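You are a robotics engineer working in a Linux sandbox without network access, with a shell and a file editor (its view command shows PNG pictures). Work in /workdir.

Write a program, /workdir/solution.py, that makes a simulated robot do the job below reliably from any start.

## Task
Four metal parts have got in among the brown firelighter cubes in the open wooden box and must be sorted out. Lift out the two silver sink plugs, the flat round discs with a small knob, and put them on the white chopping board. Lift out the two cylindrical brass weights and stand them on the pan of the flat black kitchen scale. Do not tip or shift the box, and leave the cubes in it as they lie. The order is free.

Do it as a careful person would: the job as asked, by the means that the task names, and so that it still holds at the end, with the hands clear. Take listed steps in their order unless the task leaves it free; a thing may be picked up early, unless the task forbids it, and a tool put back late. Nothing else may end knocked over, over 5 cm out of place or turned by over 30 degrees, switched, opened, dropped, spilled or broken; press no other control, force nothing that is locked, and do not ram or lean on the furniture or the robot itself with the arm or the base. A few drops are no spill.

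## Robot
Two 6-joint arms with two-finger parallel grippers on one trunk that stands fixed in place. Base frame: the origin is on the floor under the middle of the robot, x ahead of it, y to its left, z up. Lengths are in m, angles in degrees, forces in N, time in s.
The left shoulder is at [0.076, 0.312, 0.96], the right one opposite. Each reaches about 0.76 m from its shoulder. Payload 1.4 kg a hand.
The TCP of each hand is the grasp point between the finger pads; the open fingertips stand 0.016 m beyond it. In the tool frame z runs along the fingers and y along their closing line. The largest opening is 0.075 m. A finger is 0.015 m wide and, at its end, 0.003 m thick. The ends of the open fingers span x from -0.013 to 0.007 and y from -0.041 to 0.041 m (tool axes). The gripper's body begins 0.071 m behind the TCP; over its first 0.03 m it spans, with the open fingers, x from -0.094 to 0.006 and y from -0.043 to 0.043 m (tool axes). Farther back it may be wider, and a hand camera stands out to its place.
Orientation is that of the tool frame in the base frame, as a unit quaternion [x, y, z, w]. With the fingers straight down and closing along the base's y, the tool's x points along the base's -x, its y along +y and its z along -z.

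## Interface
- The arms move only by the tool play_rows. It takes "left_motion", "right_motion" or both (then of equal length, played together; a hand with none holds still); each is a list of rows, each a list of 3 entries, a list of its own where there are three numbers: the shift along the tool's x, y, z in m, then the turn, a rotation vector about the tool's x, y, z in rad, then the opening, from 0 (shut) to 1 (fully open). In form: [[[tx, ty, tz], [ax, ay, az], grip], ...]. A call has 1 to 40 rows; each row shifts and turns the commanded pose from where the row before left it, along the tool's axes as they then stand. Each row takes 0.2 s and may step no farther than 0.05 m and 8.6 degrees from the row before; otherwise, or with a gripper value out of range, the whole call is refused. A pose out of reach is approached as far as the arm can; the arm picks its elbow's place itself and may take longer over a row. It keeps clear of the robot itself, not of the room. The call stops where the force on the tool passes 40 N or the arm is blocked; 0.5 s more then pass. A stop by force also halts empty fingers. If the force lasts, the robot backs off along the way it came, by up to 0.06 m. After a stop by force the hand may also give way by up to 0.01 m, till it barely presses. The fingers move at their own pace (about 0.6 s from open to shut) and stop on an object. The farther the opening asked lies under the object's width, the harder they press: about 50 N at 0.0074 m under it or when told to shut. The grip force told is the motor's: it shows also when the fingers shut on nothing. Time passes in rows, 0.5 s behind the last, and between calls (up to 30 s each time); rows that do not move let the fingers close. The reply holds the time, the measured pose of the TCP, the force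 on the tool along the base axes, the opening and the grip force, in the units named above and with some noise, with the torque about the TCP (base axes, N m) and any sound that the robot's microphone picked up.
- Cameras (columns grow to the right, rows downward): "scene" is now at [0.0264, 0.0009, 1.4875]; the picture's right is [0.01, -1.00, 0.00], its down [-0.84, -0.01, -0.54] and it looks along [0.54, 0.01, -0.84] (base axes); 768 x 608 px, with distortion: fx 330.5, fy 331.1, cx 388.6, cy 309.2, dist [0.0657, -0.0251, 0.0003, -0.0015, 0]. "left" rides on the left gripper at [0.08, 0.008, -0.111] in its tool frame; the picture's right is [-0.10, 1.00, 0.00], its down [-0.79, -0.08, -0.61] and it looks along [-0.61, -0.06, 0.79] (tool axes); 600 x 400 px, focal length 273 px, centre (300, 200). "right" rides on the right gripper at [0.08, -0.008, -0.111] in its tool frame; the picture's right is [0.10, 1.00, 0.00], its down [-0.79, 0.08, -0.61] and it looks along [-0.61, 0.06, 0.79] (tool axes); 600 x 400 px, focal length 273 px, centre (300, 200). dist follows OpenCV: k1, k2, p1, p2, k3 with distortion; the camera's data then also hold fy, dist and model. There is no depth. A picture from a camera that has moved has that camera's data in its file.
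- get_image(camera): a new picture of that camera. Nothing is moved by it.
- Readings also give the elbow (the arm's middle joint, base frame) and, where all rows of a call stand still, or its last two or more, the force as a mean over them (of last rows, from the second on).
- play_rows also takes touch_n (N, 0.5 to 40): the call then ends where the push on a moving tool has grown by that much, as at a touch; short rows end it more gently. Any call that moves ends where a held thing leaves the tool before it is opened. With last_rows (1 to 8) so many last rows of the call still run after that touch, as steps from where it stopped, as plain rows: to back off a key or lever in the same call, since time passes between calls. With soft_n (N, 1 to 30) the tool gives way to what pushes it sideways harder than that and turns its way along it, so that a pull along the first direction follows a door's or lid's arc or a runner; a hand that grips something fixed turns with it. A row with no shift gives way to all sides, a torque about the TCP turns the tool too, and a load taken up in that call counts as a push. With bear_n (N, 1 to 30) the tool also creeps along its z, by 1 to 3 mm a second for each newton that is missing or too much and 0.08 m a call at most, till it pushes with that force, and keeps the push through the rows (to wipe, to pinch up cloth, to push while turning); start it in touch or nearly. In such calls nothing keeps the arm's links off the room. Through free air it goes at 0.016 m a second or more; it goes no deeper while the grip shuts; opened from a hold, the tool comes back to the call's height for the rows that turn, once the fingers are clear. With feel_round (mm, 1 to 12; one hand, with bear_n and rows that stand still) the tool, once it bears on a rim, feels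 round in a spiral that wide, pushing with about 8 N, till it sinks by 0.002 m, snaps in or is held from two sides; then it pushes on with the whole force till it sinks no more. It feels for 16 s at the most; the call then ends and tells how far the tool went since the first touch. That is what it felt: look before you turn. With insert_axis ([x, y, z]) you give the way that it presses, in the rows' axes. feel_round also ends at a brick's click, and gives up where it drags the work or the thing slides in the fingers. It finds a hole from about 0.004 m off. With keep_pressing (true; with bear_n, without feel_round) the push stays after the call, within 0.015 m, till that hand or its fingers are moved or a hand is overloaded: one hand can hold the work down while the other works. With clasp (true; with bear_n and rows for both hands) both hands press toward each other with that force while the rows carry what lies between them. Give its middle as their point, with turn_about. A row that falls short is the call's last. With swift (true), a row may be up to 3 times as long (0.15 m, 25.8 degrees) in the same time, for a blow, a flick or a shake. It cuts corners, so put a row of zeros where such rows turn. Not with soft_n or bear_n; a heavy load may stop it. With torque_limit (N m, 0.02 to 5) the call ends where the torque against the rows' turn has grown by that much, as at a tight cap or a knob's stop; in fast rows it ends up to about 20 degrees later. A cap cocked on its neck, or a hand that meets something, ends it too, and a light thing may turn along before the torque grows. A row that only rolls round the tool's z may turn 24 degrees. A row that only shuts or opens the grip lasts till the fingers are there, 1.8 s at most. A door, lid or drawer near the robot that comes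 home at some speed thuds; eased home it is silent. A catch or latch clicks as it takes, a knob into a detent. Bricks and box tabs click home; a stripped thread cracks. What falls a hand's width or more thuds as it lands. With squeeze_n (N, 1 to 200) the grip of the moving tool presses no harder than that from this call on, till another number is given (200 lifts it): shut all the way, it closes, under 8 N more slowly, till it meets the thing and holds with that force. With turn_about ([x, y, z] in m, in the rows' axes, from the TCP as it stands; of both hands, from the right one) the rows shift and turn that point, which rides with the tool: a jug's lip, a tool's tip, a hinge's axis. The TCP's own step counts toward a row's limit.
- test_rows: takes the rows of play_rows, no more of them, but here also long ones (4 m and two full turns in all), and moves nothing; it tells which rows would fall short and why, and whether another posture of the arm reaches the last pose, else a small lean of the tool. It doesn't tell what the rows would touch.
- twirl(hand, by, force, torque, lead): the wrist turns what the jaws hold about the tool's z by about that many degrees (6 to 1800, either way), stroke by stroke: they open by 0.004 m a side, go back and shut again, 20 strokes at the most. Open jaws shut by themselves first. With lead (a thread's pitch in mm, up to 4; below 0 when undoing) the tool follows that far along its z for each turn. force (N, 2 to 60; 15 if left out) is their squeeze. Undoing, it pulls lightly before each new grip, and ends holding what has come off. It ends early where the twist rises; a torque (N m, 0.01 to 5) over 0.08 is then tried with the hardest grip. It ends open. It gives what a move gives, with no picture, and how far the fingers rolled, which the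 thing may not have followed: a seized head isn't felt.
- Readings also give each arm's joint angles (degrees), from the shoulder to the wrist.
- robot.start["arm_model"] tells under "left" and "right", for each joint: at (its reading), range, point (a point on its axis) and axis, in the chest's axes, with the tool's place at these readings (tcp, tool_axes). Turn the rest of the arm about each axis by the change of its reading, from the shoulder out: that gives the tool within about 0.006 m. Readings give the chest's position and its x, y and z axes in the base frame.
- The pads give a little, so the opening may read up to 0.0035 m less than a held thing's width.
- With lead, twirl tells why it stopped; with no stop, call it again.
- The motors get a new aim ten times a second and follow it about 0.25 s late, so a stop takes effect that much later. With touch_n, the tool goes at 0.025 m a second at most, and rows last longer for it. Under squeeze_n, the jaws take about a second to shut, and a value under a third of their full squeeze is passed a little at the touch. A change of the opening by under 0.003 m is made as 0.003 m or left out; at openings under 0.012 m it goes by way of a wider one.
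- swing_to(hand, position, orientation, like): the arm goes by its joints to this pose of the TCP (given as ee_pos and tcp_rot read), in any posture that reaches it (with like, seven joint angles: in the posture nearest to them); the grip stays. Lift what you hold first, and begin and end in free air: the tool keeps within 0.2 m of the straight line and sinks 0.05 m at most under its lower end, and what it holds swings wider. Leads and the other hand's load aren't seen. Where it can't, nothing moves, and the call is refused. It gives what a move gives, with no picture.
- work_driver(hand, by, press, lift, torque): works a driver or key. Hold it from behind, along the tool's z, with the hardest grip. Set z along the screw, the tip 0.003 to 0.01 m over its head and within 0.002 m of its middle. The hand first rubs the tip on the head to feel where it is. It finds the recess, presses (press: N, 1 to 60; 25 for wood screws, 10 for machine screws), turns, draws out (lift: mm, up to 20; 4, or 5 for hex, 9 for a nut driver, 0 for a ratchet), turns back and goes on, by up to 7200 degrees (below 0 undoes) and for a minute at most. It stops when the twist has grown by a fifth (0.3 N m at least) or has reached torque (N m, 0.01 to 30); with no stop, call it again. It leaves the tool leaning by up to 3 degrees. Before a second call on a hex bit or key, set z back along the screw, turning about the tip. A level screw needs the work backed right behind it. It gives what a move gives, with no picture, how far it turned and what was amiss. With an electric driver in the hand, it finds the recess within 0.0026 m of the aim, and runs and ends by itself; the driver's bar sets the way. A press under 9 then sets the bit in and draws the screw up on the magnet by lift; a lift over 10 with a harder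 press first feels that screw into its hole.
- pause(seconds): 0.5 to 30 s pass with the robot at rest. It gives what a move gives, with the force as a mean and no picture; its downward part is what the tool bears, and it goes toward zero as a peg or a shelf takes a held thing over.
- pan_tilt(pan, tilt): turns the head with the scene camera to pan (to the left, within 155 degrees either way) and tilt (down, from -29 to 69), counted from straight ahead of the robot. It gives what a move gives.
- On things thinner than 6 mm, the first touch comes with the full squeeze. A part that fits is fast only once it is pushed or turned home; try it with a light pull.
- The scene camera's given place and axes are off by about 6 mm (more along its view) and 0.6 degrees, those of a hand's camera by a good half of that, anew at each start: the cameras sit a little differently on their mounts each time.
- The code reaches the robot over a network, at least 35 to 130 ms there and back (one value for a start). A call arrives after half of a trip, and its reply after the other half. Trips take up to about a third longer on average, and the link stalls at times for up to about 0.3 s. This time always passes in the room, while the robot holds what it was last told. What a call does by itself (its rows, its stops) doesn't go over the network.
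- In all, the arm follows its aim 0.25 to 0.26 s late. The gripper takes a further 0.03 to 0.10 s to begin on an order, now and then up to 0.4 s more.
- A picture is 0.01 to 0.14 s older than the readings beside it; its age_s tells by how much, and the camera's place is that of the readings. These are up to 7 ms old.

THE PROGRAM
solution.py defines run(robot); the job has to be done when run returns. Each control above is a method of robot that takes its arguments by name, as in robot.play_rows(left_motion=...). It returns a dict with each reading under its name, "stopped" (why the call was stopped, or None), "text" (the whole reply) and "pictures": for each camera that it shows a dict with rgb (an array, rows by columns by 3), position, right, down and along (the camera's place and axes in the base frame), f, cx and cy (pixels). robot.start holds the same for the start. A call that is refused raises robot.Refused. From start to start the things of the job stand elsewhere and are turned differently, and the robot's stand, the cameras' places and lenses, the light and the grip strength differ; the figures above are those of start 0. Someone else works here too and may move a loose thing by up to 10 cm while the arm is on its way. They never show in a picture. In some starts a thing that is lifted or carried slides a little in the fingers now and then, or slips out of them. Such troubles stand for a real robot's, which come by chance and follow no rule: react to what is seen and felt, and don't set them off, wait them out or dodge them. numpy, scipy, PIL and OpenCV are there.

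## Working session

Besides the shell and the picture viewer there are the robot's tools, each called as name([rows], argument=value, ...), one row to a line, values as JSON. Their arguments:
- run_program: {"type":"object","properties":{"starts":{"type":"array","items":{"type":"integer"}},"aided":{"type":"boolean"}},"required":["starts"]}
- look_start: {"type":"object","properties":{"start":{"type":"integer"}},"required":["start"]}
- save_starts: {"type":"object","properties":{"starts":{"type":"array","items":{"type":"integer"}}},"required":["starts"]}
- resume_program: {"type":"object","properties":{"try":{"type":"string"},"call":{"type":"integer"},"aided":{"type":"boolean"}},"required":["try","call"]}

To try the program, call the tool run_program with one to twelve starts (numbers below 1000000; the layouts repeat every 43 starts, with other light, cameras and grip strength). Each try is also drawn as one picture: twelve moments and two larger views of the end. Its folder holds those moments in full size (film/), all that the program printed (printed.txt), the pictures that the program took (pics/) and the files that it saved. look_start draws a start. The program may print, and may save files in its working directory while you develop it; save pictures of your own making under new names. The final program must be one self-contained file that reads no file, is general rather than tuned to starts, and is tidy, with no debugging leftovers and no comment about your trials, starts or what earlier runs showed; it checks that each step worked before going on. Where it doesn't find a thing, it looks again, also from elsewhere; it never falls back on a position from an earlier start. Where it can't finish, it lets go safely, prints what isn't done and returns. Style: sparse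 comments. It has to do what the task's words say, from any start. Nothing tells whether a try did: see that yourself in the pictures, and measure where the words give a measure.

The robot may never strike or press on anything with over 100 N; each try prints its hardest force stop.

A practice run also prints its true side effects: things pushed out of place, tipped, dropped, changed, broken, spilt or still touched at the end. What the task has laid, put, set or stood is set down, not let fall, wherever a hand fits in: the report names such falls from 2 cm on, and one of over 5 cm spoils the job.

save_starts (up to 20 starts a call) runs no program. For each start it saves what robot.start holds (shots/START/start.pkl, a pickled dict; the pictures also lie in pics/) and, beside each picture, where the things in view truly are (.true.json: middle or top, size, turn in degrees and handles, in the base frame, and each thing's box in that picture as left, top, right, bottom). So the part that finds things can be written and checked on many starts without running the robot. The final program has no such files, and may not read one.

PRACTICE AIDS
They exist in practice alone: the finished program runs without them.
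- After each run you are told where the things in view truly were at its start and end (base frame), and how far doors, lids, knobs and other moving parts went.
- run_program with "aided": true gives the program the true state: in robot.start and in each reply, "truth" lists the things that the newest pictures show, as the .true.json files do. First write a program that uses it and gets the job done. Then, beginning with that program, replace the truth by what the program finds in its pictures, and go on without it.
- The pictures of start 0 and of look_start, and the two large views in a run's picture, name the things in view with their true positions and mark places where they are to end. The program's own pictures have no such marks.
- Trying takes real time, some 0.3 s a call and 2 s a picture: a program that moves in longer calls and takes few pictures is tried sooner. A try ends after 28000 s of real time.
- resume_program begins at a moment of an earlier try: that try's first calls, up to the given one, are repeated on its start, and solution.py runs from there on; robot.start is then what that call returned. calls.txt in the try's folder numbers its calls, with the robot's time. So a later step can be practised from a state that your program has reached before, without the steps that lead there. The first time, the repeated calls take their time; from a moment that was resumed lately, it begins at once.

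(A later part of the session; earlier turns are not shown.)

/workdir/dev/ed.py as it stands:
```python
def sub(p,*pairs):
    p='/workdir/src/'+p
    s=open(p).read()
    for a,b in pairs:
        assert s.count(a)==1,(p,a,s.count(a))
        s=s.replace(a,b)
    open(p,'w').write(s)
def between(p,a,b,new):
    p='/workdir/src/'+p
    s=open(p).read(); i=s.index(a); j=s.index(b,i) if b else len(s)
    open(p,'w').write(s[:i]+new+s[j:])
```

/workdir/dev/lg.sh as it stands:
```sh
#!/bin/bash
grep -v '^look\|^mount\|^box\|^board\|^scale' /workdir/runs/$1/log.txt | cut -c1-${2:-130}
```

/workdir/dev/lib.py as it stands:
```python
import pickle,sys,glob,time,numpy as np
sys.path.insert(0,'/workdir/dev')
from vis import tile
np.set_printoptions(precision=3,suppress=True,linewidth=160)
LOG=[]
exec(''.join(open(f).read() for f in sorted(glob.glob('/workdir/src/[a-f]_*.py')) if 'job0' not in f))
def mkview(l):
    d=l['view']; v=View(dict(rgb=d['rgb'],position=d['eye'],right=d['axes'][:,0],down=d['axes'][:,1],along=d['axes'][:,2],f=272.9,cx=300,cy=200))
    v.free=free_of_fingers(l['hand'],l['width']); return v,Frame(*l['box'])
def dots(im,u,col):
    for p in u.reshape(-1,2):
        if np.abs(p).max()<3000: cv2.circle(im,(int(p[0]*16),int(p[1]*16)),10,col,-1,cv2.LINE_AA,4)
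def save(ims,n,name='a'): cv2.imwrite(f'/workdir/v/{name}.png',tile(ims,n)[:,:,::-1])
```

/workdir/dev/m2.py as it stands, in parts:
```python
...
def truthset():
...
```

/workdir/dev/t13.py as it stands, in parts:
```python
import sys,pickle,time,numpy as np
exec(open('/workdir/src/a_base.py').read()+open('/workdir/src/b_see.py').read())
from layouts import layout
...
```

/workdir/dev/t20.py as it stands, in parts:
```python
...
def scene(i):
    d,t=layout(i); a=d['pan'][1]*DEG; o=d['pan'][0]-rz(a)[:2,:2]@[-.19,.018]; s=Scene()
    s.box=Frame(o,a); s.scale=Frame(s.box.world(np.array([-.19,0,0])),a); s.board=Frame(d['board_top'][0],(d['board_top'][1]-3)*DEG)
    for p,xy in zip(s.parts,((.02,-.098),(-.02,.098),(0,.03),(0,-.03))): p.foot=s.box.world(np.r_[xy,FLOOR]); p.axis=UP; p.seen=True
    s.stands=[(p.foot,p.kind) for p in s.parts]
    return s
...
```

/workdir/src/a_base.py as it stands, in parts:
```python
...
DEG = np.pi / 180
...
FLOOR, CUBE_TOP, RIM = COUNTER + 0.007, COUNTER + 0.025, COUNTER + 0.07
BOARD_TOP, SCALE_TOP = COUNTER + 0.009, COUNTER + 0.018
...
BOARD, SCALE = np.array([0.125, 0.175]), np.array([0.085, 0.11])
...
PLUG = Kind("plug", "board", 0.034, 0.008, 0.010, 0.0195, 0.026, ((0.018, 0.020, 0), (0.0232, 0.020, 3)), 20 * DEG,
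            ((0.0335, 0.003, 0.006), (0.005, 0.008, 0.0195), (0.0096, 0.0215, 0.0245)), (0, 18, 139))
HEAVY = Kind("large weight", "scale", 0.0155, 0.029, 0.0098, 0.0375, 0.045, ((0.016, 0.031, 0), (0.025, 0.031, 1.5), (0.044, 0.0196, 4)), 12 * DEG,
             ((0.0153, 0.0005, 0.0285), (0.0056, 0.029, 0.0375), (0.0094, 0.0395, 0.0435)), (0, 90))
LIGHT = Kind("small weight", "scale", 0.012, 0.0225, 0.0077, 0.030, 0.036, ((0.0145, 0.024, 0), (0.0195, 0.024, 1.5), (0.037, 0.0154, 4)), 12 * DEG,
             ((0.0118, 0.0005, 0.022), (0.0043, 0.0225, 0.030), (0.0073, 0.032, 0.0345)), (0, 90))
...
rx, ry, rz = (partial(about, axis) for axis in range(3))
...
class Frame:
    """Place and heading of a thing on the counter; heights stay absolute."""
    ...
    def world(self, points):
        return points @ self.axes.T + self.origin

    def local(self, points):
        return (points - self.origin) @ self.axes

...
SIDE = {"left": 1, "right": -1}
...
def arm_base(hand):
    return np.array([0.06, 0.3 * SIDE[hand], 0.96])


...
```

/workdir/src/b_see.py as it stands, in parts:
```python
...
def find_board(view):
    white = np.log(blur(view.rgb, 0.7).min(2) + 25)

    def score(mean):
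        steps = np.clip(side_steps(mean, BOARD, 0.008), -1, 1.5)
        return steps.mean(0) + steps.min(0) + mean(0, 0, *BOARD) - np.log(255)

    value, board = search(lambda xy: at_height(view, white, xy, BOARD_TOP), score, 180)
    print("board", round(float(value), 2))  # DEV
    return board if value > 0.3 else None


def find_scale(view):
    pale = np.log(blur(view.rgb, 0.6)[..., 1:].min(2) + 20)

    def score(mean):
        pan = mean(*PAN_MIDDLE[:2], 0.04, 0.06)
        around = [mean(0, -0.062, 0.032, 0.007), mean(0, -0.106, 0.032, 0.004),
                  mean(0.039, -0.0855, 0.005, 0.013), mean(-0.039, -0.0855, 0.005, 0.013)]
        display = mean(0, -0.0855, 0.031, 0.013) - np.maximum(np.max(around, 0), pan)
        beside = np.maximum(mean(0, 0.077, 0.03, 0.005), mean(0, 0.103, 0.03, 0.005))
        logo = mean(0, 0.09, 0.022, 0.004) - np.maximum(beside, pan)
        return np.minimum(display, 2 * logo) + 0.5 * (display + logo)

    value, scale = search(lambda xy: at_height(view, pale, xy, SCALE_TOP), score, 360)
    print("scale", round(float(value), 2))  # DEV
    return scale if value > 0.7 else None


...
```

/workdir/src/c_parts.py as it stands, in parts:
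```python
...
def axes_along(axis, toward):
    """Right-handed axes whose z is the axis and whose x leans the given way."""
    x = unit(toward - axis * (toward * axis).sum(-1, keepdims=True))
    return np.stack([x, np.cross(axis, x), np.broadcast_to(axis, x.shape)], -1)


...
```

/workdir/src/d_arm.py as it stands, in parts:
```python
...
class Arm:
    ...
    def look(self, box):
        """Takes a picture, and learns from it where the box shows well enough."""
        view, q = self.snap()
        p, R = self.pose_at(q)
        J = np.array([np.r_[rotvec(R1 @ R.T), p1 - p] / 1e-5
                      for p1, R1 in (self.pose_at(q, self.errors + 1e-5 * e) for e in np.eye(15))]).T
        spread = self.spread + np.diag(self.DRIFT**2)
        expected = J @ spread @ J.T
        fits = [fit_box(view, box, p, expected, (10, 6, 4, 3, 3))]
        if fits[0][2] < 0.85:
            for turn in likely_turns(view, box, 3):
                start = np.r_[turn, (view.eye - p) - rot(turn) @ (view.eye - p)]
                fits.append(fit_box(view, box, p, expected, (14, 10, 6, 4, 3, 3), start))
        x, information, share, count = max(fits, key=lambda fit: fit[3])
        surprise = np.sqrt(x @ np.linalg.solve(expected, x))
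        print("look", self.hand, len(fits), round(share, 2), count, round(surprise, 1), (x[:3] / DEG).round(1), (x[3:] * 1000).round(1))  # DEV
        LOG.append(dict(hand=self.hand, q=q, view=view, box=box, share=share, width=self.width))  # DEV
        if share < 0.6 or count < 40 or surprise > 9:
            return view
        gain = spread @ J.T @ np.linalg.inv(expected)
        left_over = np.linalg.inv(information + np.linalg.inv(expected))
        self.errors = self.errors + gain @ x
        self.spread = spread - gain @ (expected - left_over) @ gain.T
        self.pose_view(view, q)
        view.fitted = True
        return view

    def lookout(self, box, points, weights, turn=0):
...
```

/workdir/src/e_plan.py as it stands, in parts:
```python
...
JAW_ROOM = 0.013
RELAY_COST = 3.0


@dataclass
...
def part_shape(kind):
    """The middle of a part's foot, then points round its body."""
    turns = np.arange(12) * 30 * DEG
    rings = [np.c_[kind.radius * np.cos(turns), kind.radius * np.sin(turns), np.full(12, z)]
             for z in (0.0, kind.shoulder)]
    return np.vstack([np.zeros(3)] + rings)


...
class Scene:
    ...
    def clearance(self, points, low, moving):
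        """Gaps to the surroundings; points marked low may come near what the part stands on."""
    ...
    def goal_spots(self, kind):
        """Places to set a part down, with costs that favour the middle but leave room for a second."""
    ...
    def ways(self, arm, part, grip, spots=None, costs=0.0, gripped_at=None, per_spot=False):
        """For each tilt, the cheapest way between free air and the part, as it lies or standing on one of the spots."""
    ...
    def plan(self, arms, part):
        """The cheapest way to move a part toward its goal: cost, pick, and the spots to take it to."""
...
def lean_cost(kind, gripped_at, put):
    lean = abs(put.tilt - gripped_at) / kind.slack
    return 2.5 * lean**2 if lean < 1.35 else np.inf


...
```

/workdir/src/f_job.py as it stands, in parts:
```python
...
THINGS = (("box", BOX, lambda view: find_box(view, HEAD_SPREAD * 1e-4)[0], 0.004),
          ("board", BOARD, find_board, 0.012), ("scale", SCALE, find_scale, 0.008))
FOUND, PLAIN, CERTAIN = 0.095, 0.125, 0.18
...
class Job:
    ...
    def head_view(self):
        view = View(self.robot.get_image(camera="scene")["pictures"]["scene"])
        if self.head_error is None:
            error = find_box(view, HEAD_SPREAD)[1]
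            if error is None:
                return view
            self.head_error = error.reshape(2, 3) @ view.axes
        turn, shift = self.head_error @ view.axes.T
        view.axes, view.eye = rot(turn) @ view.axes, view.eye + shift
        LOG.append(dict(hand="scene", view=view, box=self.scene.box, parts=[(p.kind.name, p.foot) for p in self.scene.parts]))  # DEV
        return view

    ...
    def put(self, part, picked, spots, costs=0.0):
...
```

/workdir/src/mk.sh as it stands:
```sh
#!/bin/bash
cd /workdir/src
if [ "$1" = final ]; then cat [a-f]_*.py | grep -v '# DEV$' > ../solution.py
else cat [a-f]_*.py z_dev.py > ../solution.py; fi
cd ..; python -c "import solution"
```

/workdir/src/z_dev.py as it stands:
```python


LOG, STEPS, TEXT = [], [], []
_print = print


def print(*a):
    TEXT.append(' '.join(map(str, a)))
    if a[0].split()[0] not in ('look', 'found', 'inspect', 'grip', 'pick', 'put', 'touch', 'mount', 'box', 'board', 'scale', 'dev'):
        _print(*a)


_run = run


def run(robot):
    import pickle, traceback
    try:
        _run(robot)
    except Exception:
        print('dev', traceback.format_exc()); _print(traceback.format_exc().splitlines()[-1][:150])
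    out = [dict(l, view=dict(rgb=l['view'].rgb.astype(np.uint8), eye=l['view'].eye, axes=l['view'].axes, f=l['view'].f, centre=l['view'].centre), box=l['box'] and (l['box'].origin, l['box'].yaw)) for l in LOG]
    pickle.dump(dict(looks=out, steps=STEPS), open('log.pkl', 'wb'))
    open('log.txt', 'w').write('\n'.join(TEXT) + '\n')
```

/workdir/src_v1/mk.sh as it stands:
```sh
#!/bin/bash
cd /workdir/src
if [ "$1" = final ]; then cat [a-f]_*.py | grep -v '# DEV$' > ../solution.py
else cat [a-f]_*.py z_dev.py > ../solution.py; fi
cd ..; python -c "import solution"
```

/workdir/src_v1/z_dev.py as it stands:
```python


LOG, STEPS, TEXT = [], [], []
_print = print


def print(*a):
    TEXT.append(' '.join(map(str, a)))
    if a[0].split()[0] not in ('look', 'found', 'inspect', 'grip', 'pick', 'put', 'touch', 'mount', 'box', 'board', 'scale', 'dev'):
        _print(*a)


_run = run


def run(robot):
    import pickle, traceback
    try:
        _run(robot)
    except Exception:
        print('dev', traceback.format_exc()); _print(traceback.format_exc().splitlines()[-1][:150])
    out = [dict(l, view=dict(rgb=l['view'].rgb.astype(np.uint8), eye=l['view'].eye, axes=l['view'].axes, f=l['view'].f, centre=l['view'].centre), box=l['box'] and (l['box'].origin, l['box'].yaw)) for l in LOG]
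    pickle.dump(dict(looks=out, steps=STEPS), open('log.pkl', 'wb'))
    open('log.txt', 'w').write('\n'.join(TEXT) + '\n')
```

```bash
cd /workdir; dmesg 2>/dev/null | tail -3; python - <<'E'
import sys; sys.path.insert(0,'dev')
from ed import *
sub('f_job.py',('("scale", SCALE, find_scale, 0.008)','("scale", SCALE, find_scale, 0.012)'),
 ('LOG.append(dict(hand="scene", view=view,','LOG.append(dict(hand="scene", view=slim(view),'))
sub('b_see.py',('return scale if value > 0.7','return scale if value > 1.3'),('return board if value > 0.3','return board if value > 0.7'))
sub('d_arm.py',('LOG.append(dict(hand=self.hand, q=q, view=view,','LOG.append(dict(hand=self.hand, q=q, view=slim(view),'),
 ('        view.fitted = True\n','        view.fitted = True\n        LOG[-1]["view"] = slim(view)  # DEV\n'))
sub('z_dev.py',("_run = run\n","def slim(v):\n    return dict(rgb=v.rgb.astype(np.uint8), eye=v.eye, axes=v.axes, f=v.f, centre=v.centre)\n\n\n_run = run\n"),
 ("view=dict(rgb=l['view'].rgb.astype(np.uint8), eye=l['view'].eye, axes=l['view'].axes, f=l['view'].f, centre=l['view'].centre), ",""))
E
src/mk.sh; cat dev/exp3.py | head -70; cat dev/layouts.py | head -30
```

```text
def _run(robot):
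    job=Job(robot); scene=job.scene
    for arm in job.arms: arm.unfold()
    job.find_things(); job.find_parts(); job.head_view()
    rng=np.random.default_rng(int(abs(scene.box.origin[1])*1e6))
    for k in (rng.permutation(4)):
        part=scene.parts[k]
        try:
            cost,way,spot=scene.plan(job.arms,part)
            if way is None: continue
            arm=way.arm; picked=job.pick(part,way)
            spots=scene.goal_spots(part.kind) if spot is None else (spot[None],0.0)
            put=min(scene.ways(arm,part,picked.grip,*spots,picked.tilt),key=lambda w:w.cost+lean_cost(part.kind,picked.tilt,w))
            f=rng.uniform(0.05,0.9); q=arm.q+(arm.joints_for(put.poses[-1])-arm.q)*f
            arm.travel(arm.pose_at(q),0.03)
        except Trouble as t:
            print('trouble',t); f=-1
        where=arm.pose[0]; arm.held,arm.load=None,np.zeros((0,3))
        arm.set_width(0.04); part.foot=None
        arm.step_to((arm.pose[0]+0.03*UP,arm.pose[1] @ ry(-0.2)),0.02) if arm.pose[0][2]>1.0 else [arm.step_to(p) for p in way.poses if p[0][2]>arm.pose[0][2]]
        arm.park(); job.head_view()
        truth=robot.get_image(camera='scene').get('truth')
        LOG.append(dict(LOG[-1],hand='drop',kind=part.kind.name,truth=truth,f=f,where=where))
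        points=job.floor_points(0.04)
        for arm in job.arms:
            job.survey(arm,np.vstack([points,points+0.025*UP]),3,5*k); arm.park()
import json,numpy as np,pickle
def layout(i):
    t=json.load(open(f'/workdir/shots/{i}/pics/000_scene.true.json'))['things']
    d={}
    for o in t:
        if o['name']=='kindling box': d['box']=(np.array(o['centre'][:2]),o['yaw'])
        if o['name']=='chopping board' and 'centre' in o: d['board']=(np.array(o['centre'][:2]),o['yaw'])
        if o['name']=='chopping board' and 'top' in o: d['board_top']=(np.array(o['top'][:2]),o['yaw'])
        if o['name']=='kitchen scale pan': d['pan']=(np.array(o['top'][:2]),o['yaw'])
    return d,t
if __name__=='__main__':
    for i in range(33,43):
        d,t=layout(i); print(i,d,[o['name'] for o in t] if 'box' not in d else '')
```

```bash
cd /workdir; cat > dev/t41.py <<'E'
from t20 import *
for i in range(43):
    s=scene(i); o=s.box.origin
    d=[min(np.linalg.norm((p.foot-arm_base(h))[:2]) for h in SIDE) for p in s.parts]
    print(i,o[:2].round(3),round(s.box.yaw/DEG),np.round(d,2))
E
python dev/t41.py
```

```text
0 [0.49  0.166] 180 [0.41 0.51 0.46 0.44]
1 [0.401 0.13 ] -180 [0.33 0.45 0.4  0.37]
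2 [0.49  0.204] -180 [0.41 0.49 0.45 0.44]
3 [0.49  0.172] 180 [0.41 0.5  0.46 0.44]
4 [0.49  0.126] 180 [0.42 0.53 0.48 0.45]
5 [0.49  0.153] -180 [0.41 0.51 0.47 0.45]
6 [0.54  0.112] -180 [0.47 0.58 0.53 0.51]
7 [ 0.49  -0.007] 180 [0.46 0.49 0.5  0.51]
8 [0.49 0.15] 180 [0.41 0.51 0.47 0.45]
9 [ 0.539 -0.07 ] -180 [0.53 0.52 0.52 0.55]
10 [0.49  0.173] 180 [0.41 0.5  0.46 0.44]
11 [ 0.476 -0.02 ] -180 [0.45 0.47 0.49 0.51]
12 [0.7   0.007] 135 [0.73 0.63 0.68 0.72]
13 [0.49  0.196] 180 [0.41 0.49 0.45 0.44]
14 [0.432 0.08 ] 180 [0.37 0.48 0.45 0.42]
15 [0.49  0.131] -180 [0.42 0.52 0.47 0.45]
16 [0.417 0.13 ] -180 [0.34 0.46 0.41 0.38]
17 [0.49 0.14] -180 [0.41 0.52 0.47 0.45]
18 [0.54 0.02] 180 [0.49 0.55 0.56 0.54]
19 [0.696 0.003] 135 [0.72 0.62 0.68 0.71]
20 [0.49  0.183] -180 [0.41 0.5  0.45 0.44]
21 [0.476 0.13 ] 180 [0.4  0.51 0.46 0.44]
22 [0.638 0.111] 135 [0.64 0.59 0.6  0.62]
23 [0.54  0.214] 180 [0.46 0.53 0.49 0.48]
24 [0.49  0.162] -180 [0.41 0.51 0.46 0.44]
25 [0.606 0.054] 135 [0.62 0.56 0.59 0.61]
26 [0.535 0.03 ] 180 [0.49 0.55 0.56 0.53]
27 [0.394 0.13 ] -180 [0.32 0.44 0.39 0.36]
28 [0.538 0.18 ] 180 [0.46 0.54 0.5  0.49]
29 [0.52 0.23] 180 [0.44 0.51 0.47 0.46]
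30 [0.49  0.141] -180 [0.41 0.52 0.47 0.45]
31 [0.49 0.14] 180 [0.41 0.52 0.47 0.45]
32 [0.413 0.08 ] 180 [0.35 0.47 0.43 0.4 ]
33 [0.49  0.114] -180 [0.42 0.53 0.48 0.46]
34 [0.679 0.07 ] 135 [0.69 0.63 0.65 0.67]
35 [0.49  0.073] 180 [0.43 0.53 0.5  0.47]
36 [0.411 0.13 ] -180 [0.34 0.46 0.4  0.38]
37 [0.408 0.13 ] -180 [0.34 0.46 0.4  0.38]
38 [0.466 0.08 ] -180 [0.4  0.51 0.48 0.45]
39 [0.49  0.214] -180 [0.41 0.49 0.45 0.43]
40 [0.432 0.08 ] 180 [0.37 0.48 0.45 0.42]
41 [0.49  0.166] 180 [0.41 0.51 0.46 0.44]
42 [ 0.544 -0.07 ] 180 [0.54 0.52 0.52 0.55]
```

```bash
cd /workdir; grep -l 'left the tool\|slipped' runs/*/printed.txt; grep -H 'left the tool\|slipped' runs/*/printed.txt | cut -c1-170; ls runs | wc -l; grep -n -A14 'left the tool' runs/026_start45/log.txt | grep -v look | cut -c1-150
```

```text
runs/018_start10/printed.txt
runs/018_start4/printed.txt
runs/018_start8/printed.txt
runs/019_start10/printed.txt
runs/020_start10/printed.txt
runs/020_start4/printed.txt
runs/022_start8/printed.txt
runs/023_start8/printed.txt
runs/026_start45/printed.txt
runs/018_start10/printed.txt:<run_path>.Trouble: the left arm stopped: stopped in row 5 (left hand): the held thing left the tool; the commanded pose is now the measured 
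runs/018_start4/printed.txt:<run_path>.Trouble: the left arm stopped: stopped in row 2 (left hand): the held thing left the tool; the commanded pose is now the measured o
runs/018_start8/printed.txt:<run_path>.Trouble: the left arm stopped: stopped in row 2 (left hand): the held thing left the tool; the commanded pose is now the measured o
runs/019_start10/printed.txt:move 246.2 0.0 42.1 stopped in row 2 (left hand): the held thing left the tool; the commanded pose is now the measured one
runs/019_start10/printed.txt:stopped in row 2 (left hand): the held thing left the tool; the commanded pose is now the measured one
runs/020_start10/printed.txt:<run_path>.Trouble: the left arm stopped: stopped in row 2 (left hand): the held thing left the tool; the commanded pose is now the measured 
runs/020_start4/printed.txt:<run_path>.Trouble: the left arm stopped: stopped in row 7 (left hand): the held thing left the tool; the commanded pose is now the measured o
runs/022_start8/printed.txt:The plug has to be tried again: the left arm stopped: stopped in row 1 (left hand): the held thing left the tool; the commanded pose is now th
runs/023_start8/printed.txt:The plug has to be tried again: the right arm stopped: stopped in row 3 (right hand): the held thing left the tool; the commanded pose is now 
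runs/026_start45/printed.txt:The plug has to be tried again: the left arm stopped: stopped in row 2 (left hand): the held thing left the tool; the commanded pose is now t
78
52:The plug has to be tried again: the left arm stopped: stopped in row 2 (left hand): the held thing left the tool; the commanded pose is now the mea
53-box 1.7 1.0
54-board 2.54
55-scale 2.47
56-dev changes []
58-found plug 1 0.21 [  19.  -100.5  917. ]
60-found large weight 1 0.24 [  0.  -27.5 917. ]
61-pick large weight left (0.016, 0.031, 0) 38 13.1 11 [0.  1.5 0. ]
63-grip [1.  0.3 0.6] 0.0298 [-0.1 -0.4  0.2]
64-put left 38 10.7 10 [0.629 0.162 0.928]
65-box 1.61 0.91
66-board 2.55
```

```bash
cd /workdir; cat dev/m5.py | head -50; cat dev/m2.py | head -40
```

```text
from m4 import *
import m4
def find_pose(views,old,box,kind,places,ground,N=60000,S=2.5):
    rng=np.random.default_rng(0)
    rests=np.array([0,139,180] if kind is PLUG else [0,90])*DEG
    tilt=np.where(rng.random(N)<0.6,rng.choice(rests[[0,1,1,1]],N),np.arccos(rng.uniform(-1,1,N)))
    axis=(rz(rng.uniform(0,2*np.pi,N))@ry(tilt))[:,:,2]
    poses=np.c_[places[rng.integers(len(places),size=N),:2]+rng.normal(0,0.002,(N,2)),rng.exponential(0.003,N),axis]
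    for k,(keep,sigma,spread) in enumerate(((1500,S,1),(600,S,1),(300,1.6,0.7),(150,1.6,0.5),(80,0.7,0.4),(40,0.7,0.3),(20,0.7,0.2),(10,0.7,0.1))):
        axis=poses[:,3:]=unit(poses[:,3:]); poses[:,2]=poses[:,2].clip(-0.002,0.03)
        feet=poses[:,:3]-axis*[1,1,0]*kind.height/2
        feet[:,2]+=ground(poses[:,:3])+depth_of(kind,axis)
        value=match(views,box,kind,feet,axis,sigma)
        if k and P['old']: value-=P['old']*np.maximum(match(old,box,kind,feet,axis,sigma),0)
        odd=np.abs(np.arccos(axis[:,2:])-rests).min(1)/(20*DEG)+np.maximum(poses[:,2],0)/0.015
        value-=P['odd']*np.minimum(odd,1)
        if P['chroma'] and kind is not PLUG:
            t=w=0
            for v in views:
                if not hasattr(v,'sat'):
                    im=blur(v.rgb,2); v.sat=np.log(im[...,0]+8)-np.log(im[...,2]+8)
                    pts=box.world(grid(np.linspace(-.06,.06,9),np.linspace(-.13,.13,15),[FLOOR])); ok=in_sight(box,v.eye,pts)&(sample(v.free,v.pixels(pts))>.9)
                    v.sat-=np.median(sample(v.sat,v.pixels(pts[ok])))
                c=feet+axis*kind.shoulder/2; u=v.pixels(c); ww=sample(v.free,u)*in_sight(box,v.eye,c)
                t=t+ww*sample(v.sat,u); w=w+ww
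            sat=t/(w+0.1)
        else: sat=0*value
        value+=(P['chroma']>1)*0.15*np.clip(sat,-0.4,0.2)
        best=np.argsort(-value)[:keep]
        result=feet[best[0]],axis[best[0]],value[best[0]],poses[best[0],2],sat[best[0]]
        poses=np.vstack([poses[best],np.tile(poses[best],(6,1))+rng.normal(0,spread,(6*keep,6))*[0.003,0.003,0.003,0.15,0.15,0.15]])
    return result
def test(sel,N=60000):
    for run,i,l,V in truthset():
        if (run,i) not in sel: continue
        L=pickle.load(open(f'/workdir/runs/021_start{run}/log.pkl','rb'))['looks']
        old=[mkview(m)[0] for m in L if m['hand'] in SIDE][:6]
        box=Frame(*l['box']); views=[mkview(m)[0] for m in V]; kind={k.name:k for k in K.values()}[l['kind']]
        T=[(K[t['name']],np.array(t['centre']),t['tilt']) for t in l['truth'] if t['name'] in K]
        xs,ys=np.arange(-0.06,0.125,0.002),np.arange(-0.135,0.135,0.002); places=box.world(grid(xs,ys,[0]))
        same=[t for t in T if t[0] is kind and outside(box.local(t[1]),BOX+0.05)<0]
        tgt=max(same,key=lambda t:t[2])
        for t in T:
            if t is not tgt: places=places[np.linalg.norm((places-t[1])[:,:2],axis=1)>t[0].radius+0.008]
        g=lambda p:np.where(outside(box.local(p),BOX)<0,FLOOR,COUNTER)
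        foot,axis,val,lift,sat=find_pose(views,old,box,kind,places,g,N)
        err=foot+axis*kind.height/2-tgt[1]
        d=np.linalg.norm((places-tgt[1])[:,:2],axis=1)
        f2,a2,v2,l2,s2=find_pose(views,old,box,kind,places[d>kind.radius+0.025],g,N)
        print(run,i,kind.name[:5],'val %.2f sat %.2f'%(val,sat),'err',(err*1000).round(),'tilt %.0f/%d lift %.0f'%(np.arccos(axis[2])/DEG,tgt[2],lift*1000),'| false %.2f sat %.2f'%(v2,s2),(box.local(f2)*1000).round(),'%.0f'%(np.arccos(a2[2])/DEG),flush=True)
from lib import *
def truthset():
    out=[]
    for d in sorted(glob.glob('/workdir/runs/021_*')):
        L=pickle.load(open(d+'/log.pkl','rb'))['looks']
        for i,l in enumerate(L):
            if l['hand']=='drop':
                V=[]
                for m in L[i+1:]:
                    if m['hand'] in ('scene','drop') or len(V)==6: break
                    V.append(m)
                out.append((d[-2:],i,l,V))
    return out
def find_pose(views,box,kind,places,ground,N=60000,S=2.5):
    rng=np.random.default_rng(0)
    tilt=np.where(rng.random(N)<0.5,rng.choice([0,139,139] if kind is PLUG else [0,90,90,90],N)*DEG,np.arccos(rng.uniform(-1,1,N)))
    axis=(rz(rng.uniform(0,2*np.pi,N))@ry(tilt))[:,:,2]
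    poses=np.c_[places[rng.integers(len(places),size=N),:2]+rng.normal(0,0.002,(N,2)),rng.exponential(0.004,N),axis]
    for keep,sigma,spread in ((1500,S,1),(600,S,1),(300,1.6,0.7),(150,1.6,0.5),(80,0.7,0.4),(40,0.7,0.3),(20,0.7,0.2),(10,0.7,0.1)):
        axis=poses[:,3:]=unit(poses[:,3:]); poses[:,2]=poses[:,2].clip(-0.002,0.03)
        feet=poses[:,:3]-axis*[1,1,0]*kind.height/2
        feet[:,2]+=ground(poses[:,:3])+depth_of(kind,axis)
        value=match(views,box,kind,feet,axis,sigma)
        best=np.argsort(-value)[:keep]
        result=feet[best[0]],axis[best[0]],value[best[0]],poses[best[0],2]
        poses=np.vstack([poses[best],np.tile(poses[best],(6,1))+rng.normal(0,spread,(6*keep,6))*[0.003,0.003,0.003,0.15,0.15,0.15]])
    return result
if __name__=='__main__':
    K={'plug':PLUG,'two hundred gram weight':HEAVY,'hundred gram weight':LIGHT}
    ims=[]
    for run,i,l,V in truthset():
        if (run,i) not in [('14',45),('15',23),('16',23),('17',23),('17',34),('20',12),('21',12),('23',34),('20',23),('13',34),('21',34),('23',23)]: continue
        box=Frame(*l['box']); views=[mkview(m)[0] for m in V]; kind={k.name:k for k in K.values()}[l['kind']]
        T=[(K[t['name']],np.array(t['centre']),t['tilt']) for t in l['truth'] if t['name'] in K]
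        init={PLUG:[(.02,-.098),(-.02,.098)],HEAVY:[(0,-.03),(0,.03)],LIGHT:[(0,.03),(0,-.03)]}
        xs,ys=np.arange(-0.06,0.125,0.002),np.arange(-0.135,0.135,0.002); places=box.world(grid(xs,ys,[0]))
        same=[t for t in T if t[0] is kind and outside(box.local(t[1]),BOX+0.05)<0]
        tgt=max(same,key=lambda t:t[2])
        for t in T:
            if t is not tgt: places=places[np.linalg.norm((places-t[1])[:,:2],axis=1)>t[0].radius+0.008]
```

```bash
cd /workdir/dev; cat > t42.py <<'E'
from m2 import *
K={'plug':PLUG,'two hundred gram weight':HEAVY,'hundred gram weight':LIGHT}
for run,i,l,V in truthset():
    box=Frame(*l['box']); 
    T=[t for t in l['truth'] if t['name'] in K and K[t['name']].name==l['kind']]
    if not T: print(run,i,l['kind'],'f %.2f'%l['f'],'unseen'); continue
    t=min(T,key=lambda t:np.linalg.norm(np.array(t['centre'])-l['where'])-t['tilt'])
    print(run,i,l['kind'],'f %.2f'%l['f'],(box.local(l['where'])*1000).round(),'->',(box.local(np.array(t['centre']))*1000).round(),t['tilt'],t['yaw'],round(box.yaw/DEG))
E
python t42.py; python - <<'E'
import json
for t in json.load(open('/workdir/shots/0/pics/000_scene.true.json'))['things']:
    if 'cube' in t['name'] or 'box' in t['name']: print(t)
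E
```

```text
13 12 large weight f 0.69 [ 105.   -7. 1042.] -> [ 181. -204.  925.] 90 100.0 0
13 23 plug f 0.87 [   5. -263. 1058.] -> [  32. -279.  935.] 123 16.0 0
13 34 small weight f 0.43 [  75.   10. 1053.] -> [ 98. -17. 922.] 90 4.0 0
13 45 plug f 0.58 [  28. -243. 1057.] -> [   1. -361.  936.] 138 -37.0 0
14 12 large weight f 0.12 [  13.  -24. 1043.] -> [ 18. -22. 940.] 0 91.0 -1
14 23 plug f 0.55 [ 116. -221. 1038.] -> [ 128. -209.  932.] 0 104.0 -1
14 34 plug f 0.78 [ 207. -242. 1024.] -> [ 219. -231.  932.] 0 18.0 -1
14 45 small weight f 0.18 [  27.   24. 1049.] -> [ 34.  57. 929.] 90 113.0 -1
15 12 plug f 0.53 [ 103. -258. 1030.] -> [ 136. -261.  932.] 0 99.0 0
15 23 plug f 0.65 [  14.  -24. 1050.] -> [ 64. -28. 950.] 98 98.0 0
15 34 large weight f 0.67 [ 100.  -10. 1039.] -> [100. -69. 925.] 90 -1.0 0
15 45 small weight f 0.74 [ 113.   13. 1045.] -> [ 221. -192.  922.] 90 -72.0 0
16 12 plug f 0.61 [  34. -147. 1066.] -> [  20. -105.  930.] 0 90.0 0
16 23 large weight f 0.30 [  46.  -25. 1045.] -> [ 51. -37. 940.] 0 99.0 0
16 34 small weight f 0.44 [  71.   15. 1054.] -> [231. -61. 940.] 90 -12.0 0
16 45 plug f 0.24 [  20. -151. 1056.] -> [  12. -246.  927.] 139 -68.0 0
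17 12 large weight f 0.13 [  15.  -29. 1041.] -> [ 11. -23. 940.] 0 89.0 0
17 23 plug f 0.13 [ -13.   66. 1047.] -> [ -5.  82. 941.] 20 88.0 0
17 34 small weight f 0.44 [  71.   14. 1050.] -> [ 44. -18. 929.] 90 -109.0 0
17 45 plug f 0.25 [  75. -158. 1038.] -> [ 182. -217.  932.] 0 108.0 0
20 12 large weight f 0.12 [  13.  -30. 1044.] -> [ 46. -63. 932.] 90 51.0 0
20 23 small weight f 0.55 [  93.    7. 1056.] -> [ 89.  -2. 928.] 0 57.0 0
20 34 plug f 0.57 [  73. -106. 1062.] -> [ 191. -183.  927.] 139 -117.0 0
20 45 plug f 0.87 [  83. -286. 1060.] -> [ 191. -183.  927.] 139 -117.0 0
21 12 plug f 0.26 [  25. -128. 1057.] -> [ 39. -74. 934.] 139 -99.0 0
21 23 small weight f 0.74 [ 118.   12. 1046.] -> [190.  16. 940.] 90 -116.0 0
21 34 large weight f 0.57 [  86.  -15. 1039.] -> [ 94. -23. 939.] 43 87.0 0
23 12 plug f 0.80 [  72. -217. 1055.] -> [  85. -217.  932.] 0 85.0 0
23 23 large weight f 0.64 [ 100.  -13. 1044.] -> [ 95. -36. 946.] 20 32.0 0
23 34 small weight f 0.09 [  12.   26. 1048.] -> [ 10. -38. 929.] 90 61.0 0
23 45 plug f 0.80 [  77. -166. 1060.] -> [ 171. -171.  930.] 12 -168.0 0
{'name': 'firelighter cube', 'centre': [0.535, 0.266, 0.926], 'size': [0.03, 0.026, 0.018], 'yaw': 90.0, 'tilt': 0, 'foot_top_z': [0.917, 0.935], 'box': [263, 245, 281, 259]}
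{'name': 'kindling box', 'centre': [0.49, 0.166, 0.945], 'size': [0.15, 0.3, 0.07], 'yaw': -180.0, 'tilt': 0, 'foot_top_z': [0.91, 0.98], 'box': [224, 224, 385, 303]}
{'name': 'firelighter cube', 'centre': [0.535, 0.196, 0.926], 'size': [0.03, 0.026, 0.018], 'yaw': 90.0, 'tilt': 0, 'foot_top_z': [0.917, 0.935], 'box': [296, 246, 312, 260]}
```

```bash
cd /workdir; python - <<'E'
import sys; sys.path.insert(0,'dev')
from ed import *
sub('e_plan.py',("""    lean = abs(put.tilt - gripped_at) / kind.slack
    return 2.5 * lean**2 if lean < 1.35 else np.inf
""","""    lean = abs(put.tilt - gripped_at)
    return 2.5 * (lean / kind.slack) ** 2 if lean < MOST_LEAN else np.inf
"""),("RELAY_COST = 3.0\n","RELAY_COST = 3.0\nMOST_LEAN = 35 * DEG  # from this a part still rights itself\n"))
E
cat > dev/t43.py <<'E'
from t20 import *
rng=np.random.default_rng(1)
for i in map(int,sys.argv[1:]):
  for where in ('box','box','box','box','box','box','scale','scale'):
    s=scene(i); p=s.parts[rng.integers(2,4)]; k=p.kind
    for q in s.parts:
        if q is not p and rng.random()<.5: q.seen=0
    while True:
        az=rng.uniform(-180,180); axis=rz(az*DEG)[:,0]
        mid=s.box.world(np.r_[rng.uniform(-1,1,2)*[.06,.08],FLOOR+k.radius]) if where=='box' else s.scale.world(np.r_[rng.uniform(-1,1,2)*[.06,.08],SCALE_TOP+k.radius])
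        foot=mid-axis*k.height/2
        body=foot+part_shape(k)@axes_along(axis,np.array([.6,.8,.01])).T
        if s.clearance(np.vstack([body,foot+axis*k.height]),np.ones(len(body)+1,bool),p).min()>0: break
    p.foot,p.axis=foot,axis; t0=time.time()
    c,pi,spot=s.plan(arms,p); line=f'{i} {where} {k.name[:5]} {(s.box.local(mid)[:2]*1000).round()} az {az:.0f} '
    if pi is None: line+='--- picks '+str([round(w.tilt/DEG) for a in arms for g in k.grips for w in s.ways(a,p,g)][::3])
    else:
        spots=s.goal_spots(k) if spot is None else (spot[None],0)
        pu=min(s.ways(pi.arm,p,pi.grip,*spots,pi.tilt),key=lambda w:w.cost+lean_cost(k,pi.tilt,w))
        line+=f' {pi.arm.hand[0]}{k.grips.index(pi.grip)}:{c:.1f}({pi.tilt/DEG:.0f}/{pu.tilt/DEG:.0f} {pi.gap*1000:.0f}/{pu.gap*1000:.0f}) {spot}'
    print(line,round(time.time()-t0,1),flush=True)
E
cd dev; python t43.py 0 1 6 7 14
```

```text
0 box large [-9. 52.] az -68  l2:23.5(99/68 19/7) None 13.1
0 box small [  5. -27.] az 91 --- picks [-54, -59, -66, -89, -87, -72, -77, -56, -65, -89, -85, -70, -78, -54, -51, -60, -66, -85, -89, -70, -75, 139, 138] 10.3
0 box large [-36. -38.] az -35 --- picks [132, 104, 105, 123, 120, 108, 110, 124, 109, 122, 114, 116, 115, 109, 116, 94, -89] 6.9
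0 box small [-27. -54.] az 15 --- picks [146, 141, 138, 136, 134, 130, 116, 124, 146, 139, 138, 133, 130, 128, 116, 120, 124, 117, 118, 119] 6.9
0 box large [14. 67.] az 100  l1:23.7(90/62 9/11) None 11.5
0 box small [17. 56.] az -158 --- picks [-71, -44, -42, -88, -83, -89, -84, -81, -48, -87, -88, -88, -85, -85, -87, -87, -88, -88, -84, -89, -87, -54, -51, -61, -61, -51, -49, -46, -62, -62] 10.8
0 scale large [-160.  -56.] az 4 --- picks [145, 143, 140, 125, 130, 149, 141, 138, 133, 142, 144, 137, 138, 137, 132] 10.8
0 scale small [-154.  -49.] az -111  l2:19.6(91/66 14/9) None 7.7
1 box large [26. 54.] az 52  l2:15.6(91/68 15/12) None 29.7
1 box large [39. 62.] az 151 --- picks [-67, -66, -55, -73, -78, -83, -76, -79, -70, -68, -88, -85, -84, -79, -81, -82, -88, -88, -87, -89, -89, -89] 20.4
1 box large [-15. -29.] az -121  l1:19.5(91/62 16/11) None 20.7
1 box small [-29. -13.] az -178 --- picks [-41, -74, -46, -50, -54, -58, -64, -79, -40, -75, -72, -54, -58, -64, -34, -38, -44, -84, -52, -58, -64, -82, -74, -80, -67, -45, -49, -61, -36, -40, -44, -63, -52, -40, -38, -42, -70, -64, -54] 27.5
1 box small [-8. 59.] az 55 --- picks [-74, -89, -85, -90, -90, -90, -90, -89, -90, -90, -90, -90, 139, 115, 110, 144, 128, 134, 132, 144, 138, 136] 27.2
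1 box large [-29. -68.] az -92  l2:17.6(93/68 10/11) None 24.0
1 scale small [-199.   26.] az -45  r2:26.4(95/66 17/8) None 28.0
1 scale large [-206.   -8.] az 82  l2:17.0(92/68 32/12) None 24.0
6 box small [-22.  12.] az -67  r2:42.8(94/62 2/11) [ 0.54  -0.128  0.919] 6.2
6 box large [-34. -59.] az -4 --- picks [128, 122, 121, 116, 119, 111, 133, 119, 114, 118, 127] 4.6
6 box small [-42.  74.] az 9 --- picks [134, 116, 134, 126, 136, 118, 132, 142, 136, 133] 8.0
6 box small [ 28. -50.] az -135 --- picks [-69, -73, -85, -73, -89, -43] 7.1
6 box small [15. 31.] az 171 --- picks [-50, -49, -52, -66, -64, -58, -53, -50, -74, -68, -56, -66, -57, -67, -70, -72, -71, -72, -75, -56, -68, -59, -57, -61, -57, -66, -88, -74, -78] 8.5
6 box large [-36.  78.] az 159 --- picks [-52, -53, -54, -46, -45, -53, -58, -35, -43, -48, -50, -54, -56, -53, -59, -62, -46, -48, -55, -38, -65, -45, -51] 7.9
6 scale small [-190.  -77.] az -43 --- picks [153, 147, 145, 161, 159, 145, 152, 138, 149] 2.4
6 scale small [-197.  -47.] az 89  l2:31.6(93/58 9/6) None 2.3
7 box large [42. 17.] az -86 --- picks [] 2.2
7 box small [  7. -18.] az -100  l2:24.9(96/66 14/9) None 11.0
7 box small [33.  5.] az 14  l1:31.5(92/62 7/5) None 13.2
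7 box small [  8. -55.] az 63  l0:39.4(91/60 3/6) None 9.6
7 box large [-27. -59.] az 78  l1:20.5(91/64 13/6) None 10.1
7 box small [-6. 73.] az 13 --- picks [145, 132, 136, 107, 111, 125, 145, 138, 107, 130, 127, 144, 138, 110, 130, 123, 144, 136, 134, 101, 124, 120, 112, 110, 144, 142, 134, 128, 102, 118, 116, 108, 145, 139, 135, 129, 108, 122, 116] 9.9
7 scale large [-247.  -61.] az 158 --- picks [-19, -21, -25, -28] 11.2
7 scale small [-218.  -34.] az -86  r2:29.6(97/66 11/7) None 9.5
14 box small [-34. -14.] az -151  l1:24.3(91/60 10/11) None 24.1
14 box large [ 39. -70.] az -172 --- picks [-69, -72, -73, -86, -79, -88, -80, -88, -81, -82, -64, -73, -68, -69, -68, -86, -77, -76, -78] 14.4
14 box large [-14. -26.] az -132  l1:19.5(90/62 21/11) None 17.1
14 box large [34. 66.] az 111 --- picks [-38, -78, -49, -70, -47, -66, -62, -38, -45, -53, -49, -45] 11.8
14 box large [56. 23.] az -156 --- picks [-88, -89, -89, -79, -77, -79, -81, -81, -82, -78, -79, -81, -82, -83] 12.6
14 box small [-40. -36.] az -156  l2:22.3(90/66 11/9) None 19.5
14 scale large [-134.   -7.] az 27  l2:22.1(95/68 13/11) None 12.9
14 scale small [-176.  -40.] az 22  l2:23.5(91/66 12/9) None 14.6
```

```bash
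cd /workdir; src/mk.sh; for r in 20 23 17 14 21; do echo $r; grep -n 'scene' runs/021_start$r/calls.txt | cut -c1-70 | tr '\n' ';'; echo; done; head -3 runs/021_start20/calls.txt | cut -c1-200
```

```text
20

23

17

14

21

1 1.4 s play_rows
2 3.3 s play_rows
3 4.7 s play_rows
```

```bash
cd /workdir; for r in 20 23 17 14 21; do echo $r; ls runs/021_start$r/pics | grep 'scene.png' | tr '\n' ' '; echo; awk '{printf "%s", ($4=="get_image"?"["$1"]":"")}' runs/021_start$r/calls.txt | cut -c1-420; echo; done
```

```text
20
000_scene.png 007_scene.png 029_scene.png 073_scene.png 074_scene.png 136_scene.png 137_scene.png 196_scene.png 197_scene.png 255_scene.png 256_scene.png 
[6][9][11][13][17][19][21][23][26][31][56][61][62][65][67][69][73][75][77][81][86][110][115][116][119][121][123][127][129][131][135][140][164][169][170][173][175][177][181][183][185][189][194][218][223][224][227][229][231][235][237][239]

23
000_scene.png 007_scene.png 028_scene.png 072_scene.png 073_scene.png 135_scene.png 136_scene.png 195_scene.png 196_scene.png 255_scene.png 256_scene.png 
[6][9][11][13][17][19][21][23][26][31][55][60][61][64][66][68][72][74][76][80][85][109][114][115][118][120][122][126][128][130][134][139][163][168][169][172][174][176][180][182][184][188][193][218][223][224][227][229][231][235][237][239]

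17
000_scene.png 007_scene.png 028_scene.png 075_scene.png 076_scene.png 139_scene.png 140_scene.png 206_scene.png 207_scene.png 271_scene.png 272_scene.png 
[6][9][11][13][17][19][21][23][26][31][58][63][64][67][69][71][75][77][79][83][88][112][117][118][121][123][125][129][131][133][137][142][172][177][178][181][183][185][189][191][193][197][202][232][237][238][241][243][245][249][251][253]

14
000_scene.png 007_scene.png 028_scene.png 073_scene.png 074_scene.png 140_scene.png 141_scene.png 207_scene.png 208_scene.png 265_scene.png 266_scene.png 
[6][9][11][13][17][19][21][23][26][31][56][61][62][65][67][69][73][75][77][81][86][113][118][119][122][124][126][130][132][134][138][143][173][178][179][182][184][186][190][192][194][198][203][227][232][233][236][238][240][244][246][248]

21
000_scene.png 007_scene.png 029_scene.png 080_scene.png 081_scene.png 146_scene.png 147_scene.png 210_scene.png 211_scene.png 
[6][9][11][13][17][19][21][23][26][31][61][66][67][70][72][74][78][80][82][86][91][118][123][124][127][129][131][135][137][139][143][148][176][181][182][185][187][189][191][193][197][199][201][203][205][209][211][213]
```

resume_program(try="021_start20", call=62)

```text
start 20: the program ran to its end; ended at 731 s after 388 calls; force stops 0; side effects: weight200 tipped; weight200 was dropped, not set down; picture: runs/028_start20/film.png
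truly, at the start (base frame, m): plug middle [0.47, 0.281, 0.93], turned 90.0 degrees; chopping board top [0.694, -0.183, 0.919], turned 101.0 degrees; plug middle [0.51, 0.085, 0.93], turned 90.0 degrees; two hundred gram weight middle [0.49, 0.153, 0.94], turned 90.0 degrees; kitchen scale pan top [0.68, 0.165, 0.928], turned -180.0 degrees; hundred gram weight middle [0.49, 0.213, 0.935], turned 90.0 degrees; firelighter cube middle [0.445, 0.153, 0.926], turned 90.0 degrees; kindling box middle [0.49, 0.183, 0.945], turned -180.0 degrees; firelighter cube middle [0.535, 0.283, 0.926], turned 90.0 degrees; firelighter cube middle [0.535, 0.213, 0.926], turned 90.0 degrees; kitchen scale tare button middle [0.625, 0.269, 0.929], slid to -0.0 (shut 0.0, open 0.002); kitchen scale middle [0.68, 0.183, 0.919], turned -180.0 degrees
truly, at the end (base frame, m): plug middle [0.596, -0.248, 0.932], turned 18.0 degrees; chopping board top [0.694, -0.183, 0.919], turned 101.0 degrees; plug middle [0.568, -0.13, 0.932], turned 68.0 degrees; two hundred gram weight middle [0.534, 0.126, 0.932], turned 51.0 degrees; kitchen scale pan top [0.68, 0.165, 0.928], turned 180.0 degrees; hundred gram weight middle [0.654, 0.195, 0.946], turned 91.0 degrees; firelighter cube middle [0.536, 0.287, 0.926], turned 90.0 degrees; kindling box middle [0.491, 0.187, 0.945], turned 180.0 degrees; firelighter cube middle [0.536, 0.217, 0.926], turned 90.0 degrees; kitchen scale tare button middle [0.625, 0.269, 0.929], slid to -0.0 (shut 0.0, open 0.002)
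truly, parts that move: kitchen scale tare button slides from 0 (shut) to 2 (open) mm: -0 at the start, -0 to -0 on the way, -0 at the end; island chest top drawer slides from 0 (shut) to 440 (open) mm: 0 at the start, 0 to 0 on the way, 0 at the end
The box has moved.
The plug has to be tried again: it is not in the fingers.
Not done: a large weight is not on the scale.
```

```bash
cd /workdir; dev/lg.sh 028_start20; awk '$1>=60 && $1<=75' runs/028_start20/calls.txt
```

```text
dev changes []
found plug 6 0.24 [  18. -100.  917.]
found plug 6 0.22 [-19.5  97.  917. ]
found large weight 6 0.09 [ 38.5 -53.  917. ]
found fallen 0.28 [ 28.3 -43.2 932.3] [ 0.76 -0.65  0.01]
found small weight 6 0.24 [  0.  30. 917.]
found small weight 1 0.19 [  1.  30. 917.]
pick small weight left (0.0145, 0.024, 0) 38 12.1 11 [ 1. -0.  0.]
grip [-0.1 -0.3  0.3] 0.0232 [-0.6 -0.2 -0.8]
put left 38 23.8 10 [0.652 0.199 0.928]
touch [ 4.1 -2.1 -1.2] 12.7
dev changes [[179.0, 18.0], [-9.0, 27.0]]
found small weight 1 0.08 [162.5   9.3 928. ]
found small weight 3 0.12 [163.9  10.3 928. ]
found plug 1 0.27 [  19. -100.  917.]
pick plug left (0.018, 0.02, 0) 44 9.3 11 [ 1. -0.  0.]
grip [ 3.6 -1.4  1.6] 0.0189 [ 3.4 -1.7  1.6]
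put left 54 20.1 11 [ 0.579 -0.134  0.919]
touch [-6.8  5.2  2. ] 22.7
dev changes [[61.0, -309.0], [11.0, -112.0]]
found plug 1 0.25 [  77.5 -315.   919. ]
found plug 1 0.17 [-18.  99. 917.]
pick plug left (0.018, 0.02, 0) 24 11.1 11 [1.5 2.  0. ]
grip [-2.1 -0.1 -1. ] 0.0192 [-0.4 -0.9 -0.8]
put left 24 10.2 11 [ 0.489 -0.022  0.91 ]
touch [-15.1   9.7   1.3] 15.6
The box has moved.
dev changes [[35.0, -147.0], [108.0, 178.0], [76.0, 178.0], [-26.0, -209.0], [-11.0, 80.0], [-14.0, 179.0]]
found plug 1 0.35 [ -11.8 -209.4  910. ]
found large weight 3 0.01 [ 26.8 -66.7 917. ]
found fallen 0.25 [ 20.5 -50.8 937.4] [ 0.9  -0.38 -0.19]
found plug 1 0.32 [ -11.8 -208.9  910. ]
pick plug right (0.018, 0.02, 0) 28 25.0 11 [0.  0.5 0. ]
grip [ 0.6 -0.2  0.7] 0.0 [ 0.4 -0.1  0.4]
The plug has to be tried again: it is not in the fingers.
dev changes [[-58.0, -204.0]]
found plug 1 0.06 [  -6.5 -188.3  910. ]
found plug 3 0.04 [  -4.4 -194.8  910. ]
found plug 3 0.35 [ -76.  -200.1  910. ]
found plug 1 0.34 [ -74.5 -199.6  910. ]
pick plug right (0.018, 0.02, 0) 28 17.6 11 [1.5 0.5 0. ]
grip [-0.1  0.3  1.1] 0.0195 [0.6 0.7 1.4]
put right 28 41.2 11 [ 0.593 -0.243  0.919]
touch [0.3 0.2 0.2] 4.3
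dev changes [[90.0, -427.0], [-85.0, -201.0]]
found plug 1 0.18 [ 102.8 -432.3  919. ]
dev changes []
found large weight 6 0.08 [ 32.  -57.5 917. ]
found fallen 0.28 [ 26.  -46.5 932.3] [ 0.76 -0.65  0.01]
dev changes []
found large weight 6 0.11 [ 35. -57. 917.]
found fallen 0.27 [ 24.6 -46.5 932.3] [ 0.78 -0.62  0.  ]
Not done: a large weight is not on the scale.
60 85.6 s play_rows
61 85.7 s get_image
62 85.8 s get_image
63 87.2 s play_rows
64 88.8 s play_rows
65 90.2 s play_rows
66 91.8 s play_rows
67 92.8 s pan_tilt
68 93.1 s get_image
69 94.4 s get_image
70 96.2 s play_rows
71 98.7 s play_rows
72 98.8 s get_image
73 100.8 s play_rows
74 100.9 s get_image
75 103.1 s play_rows
```

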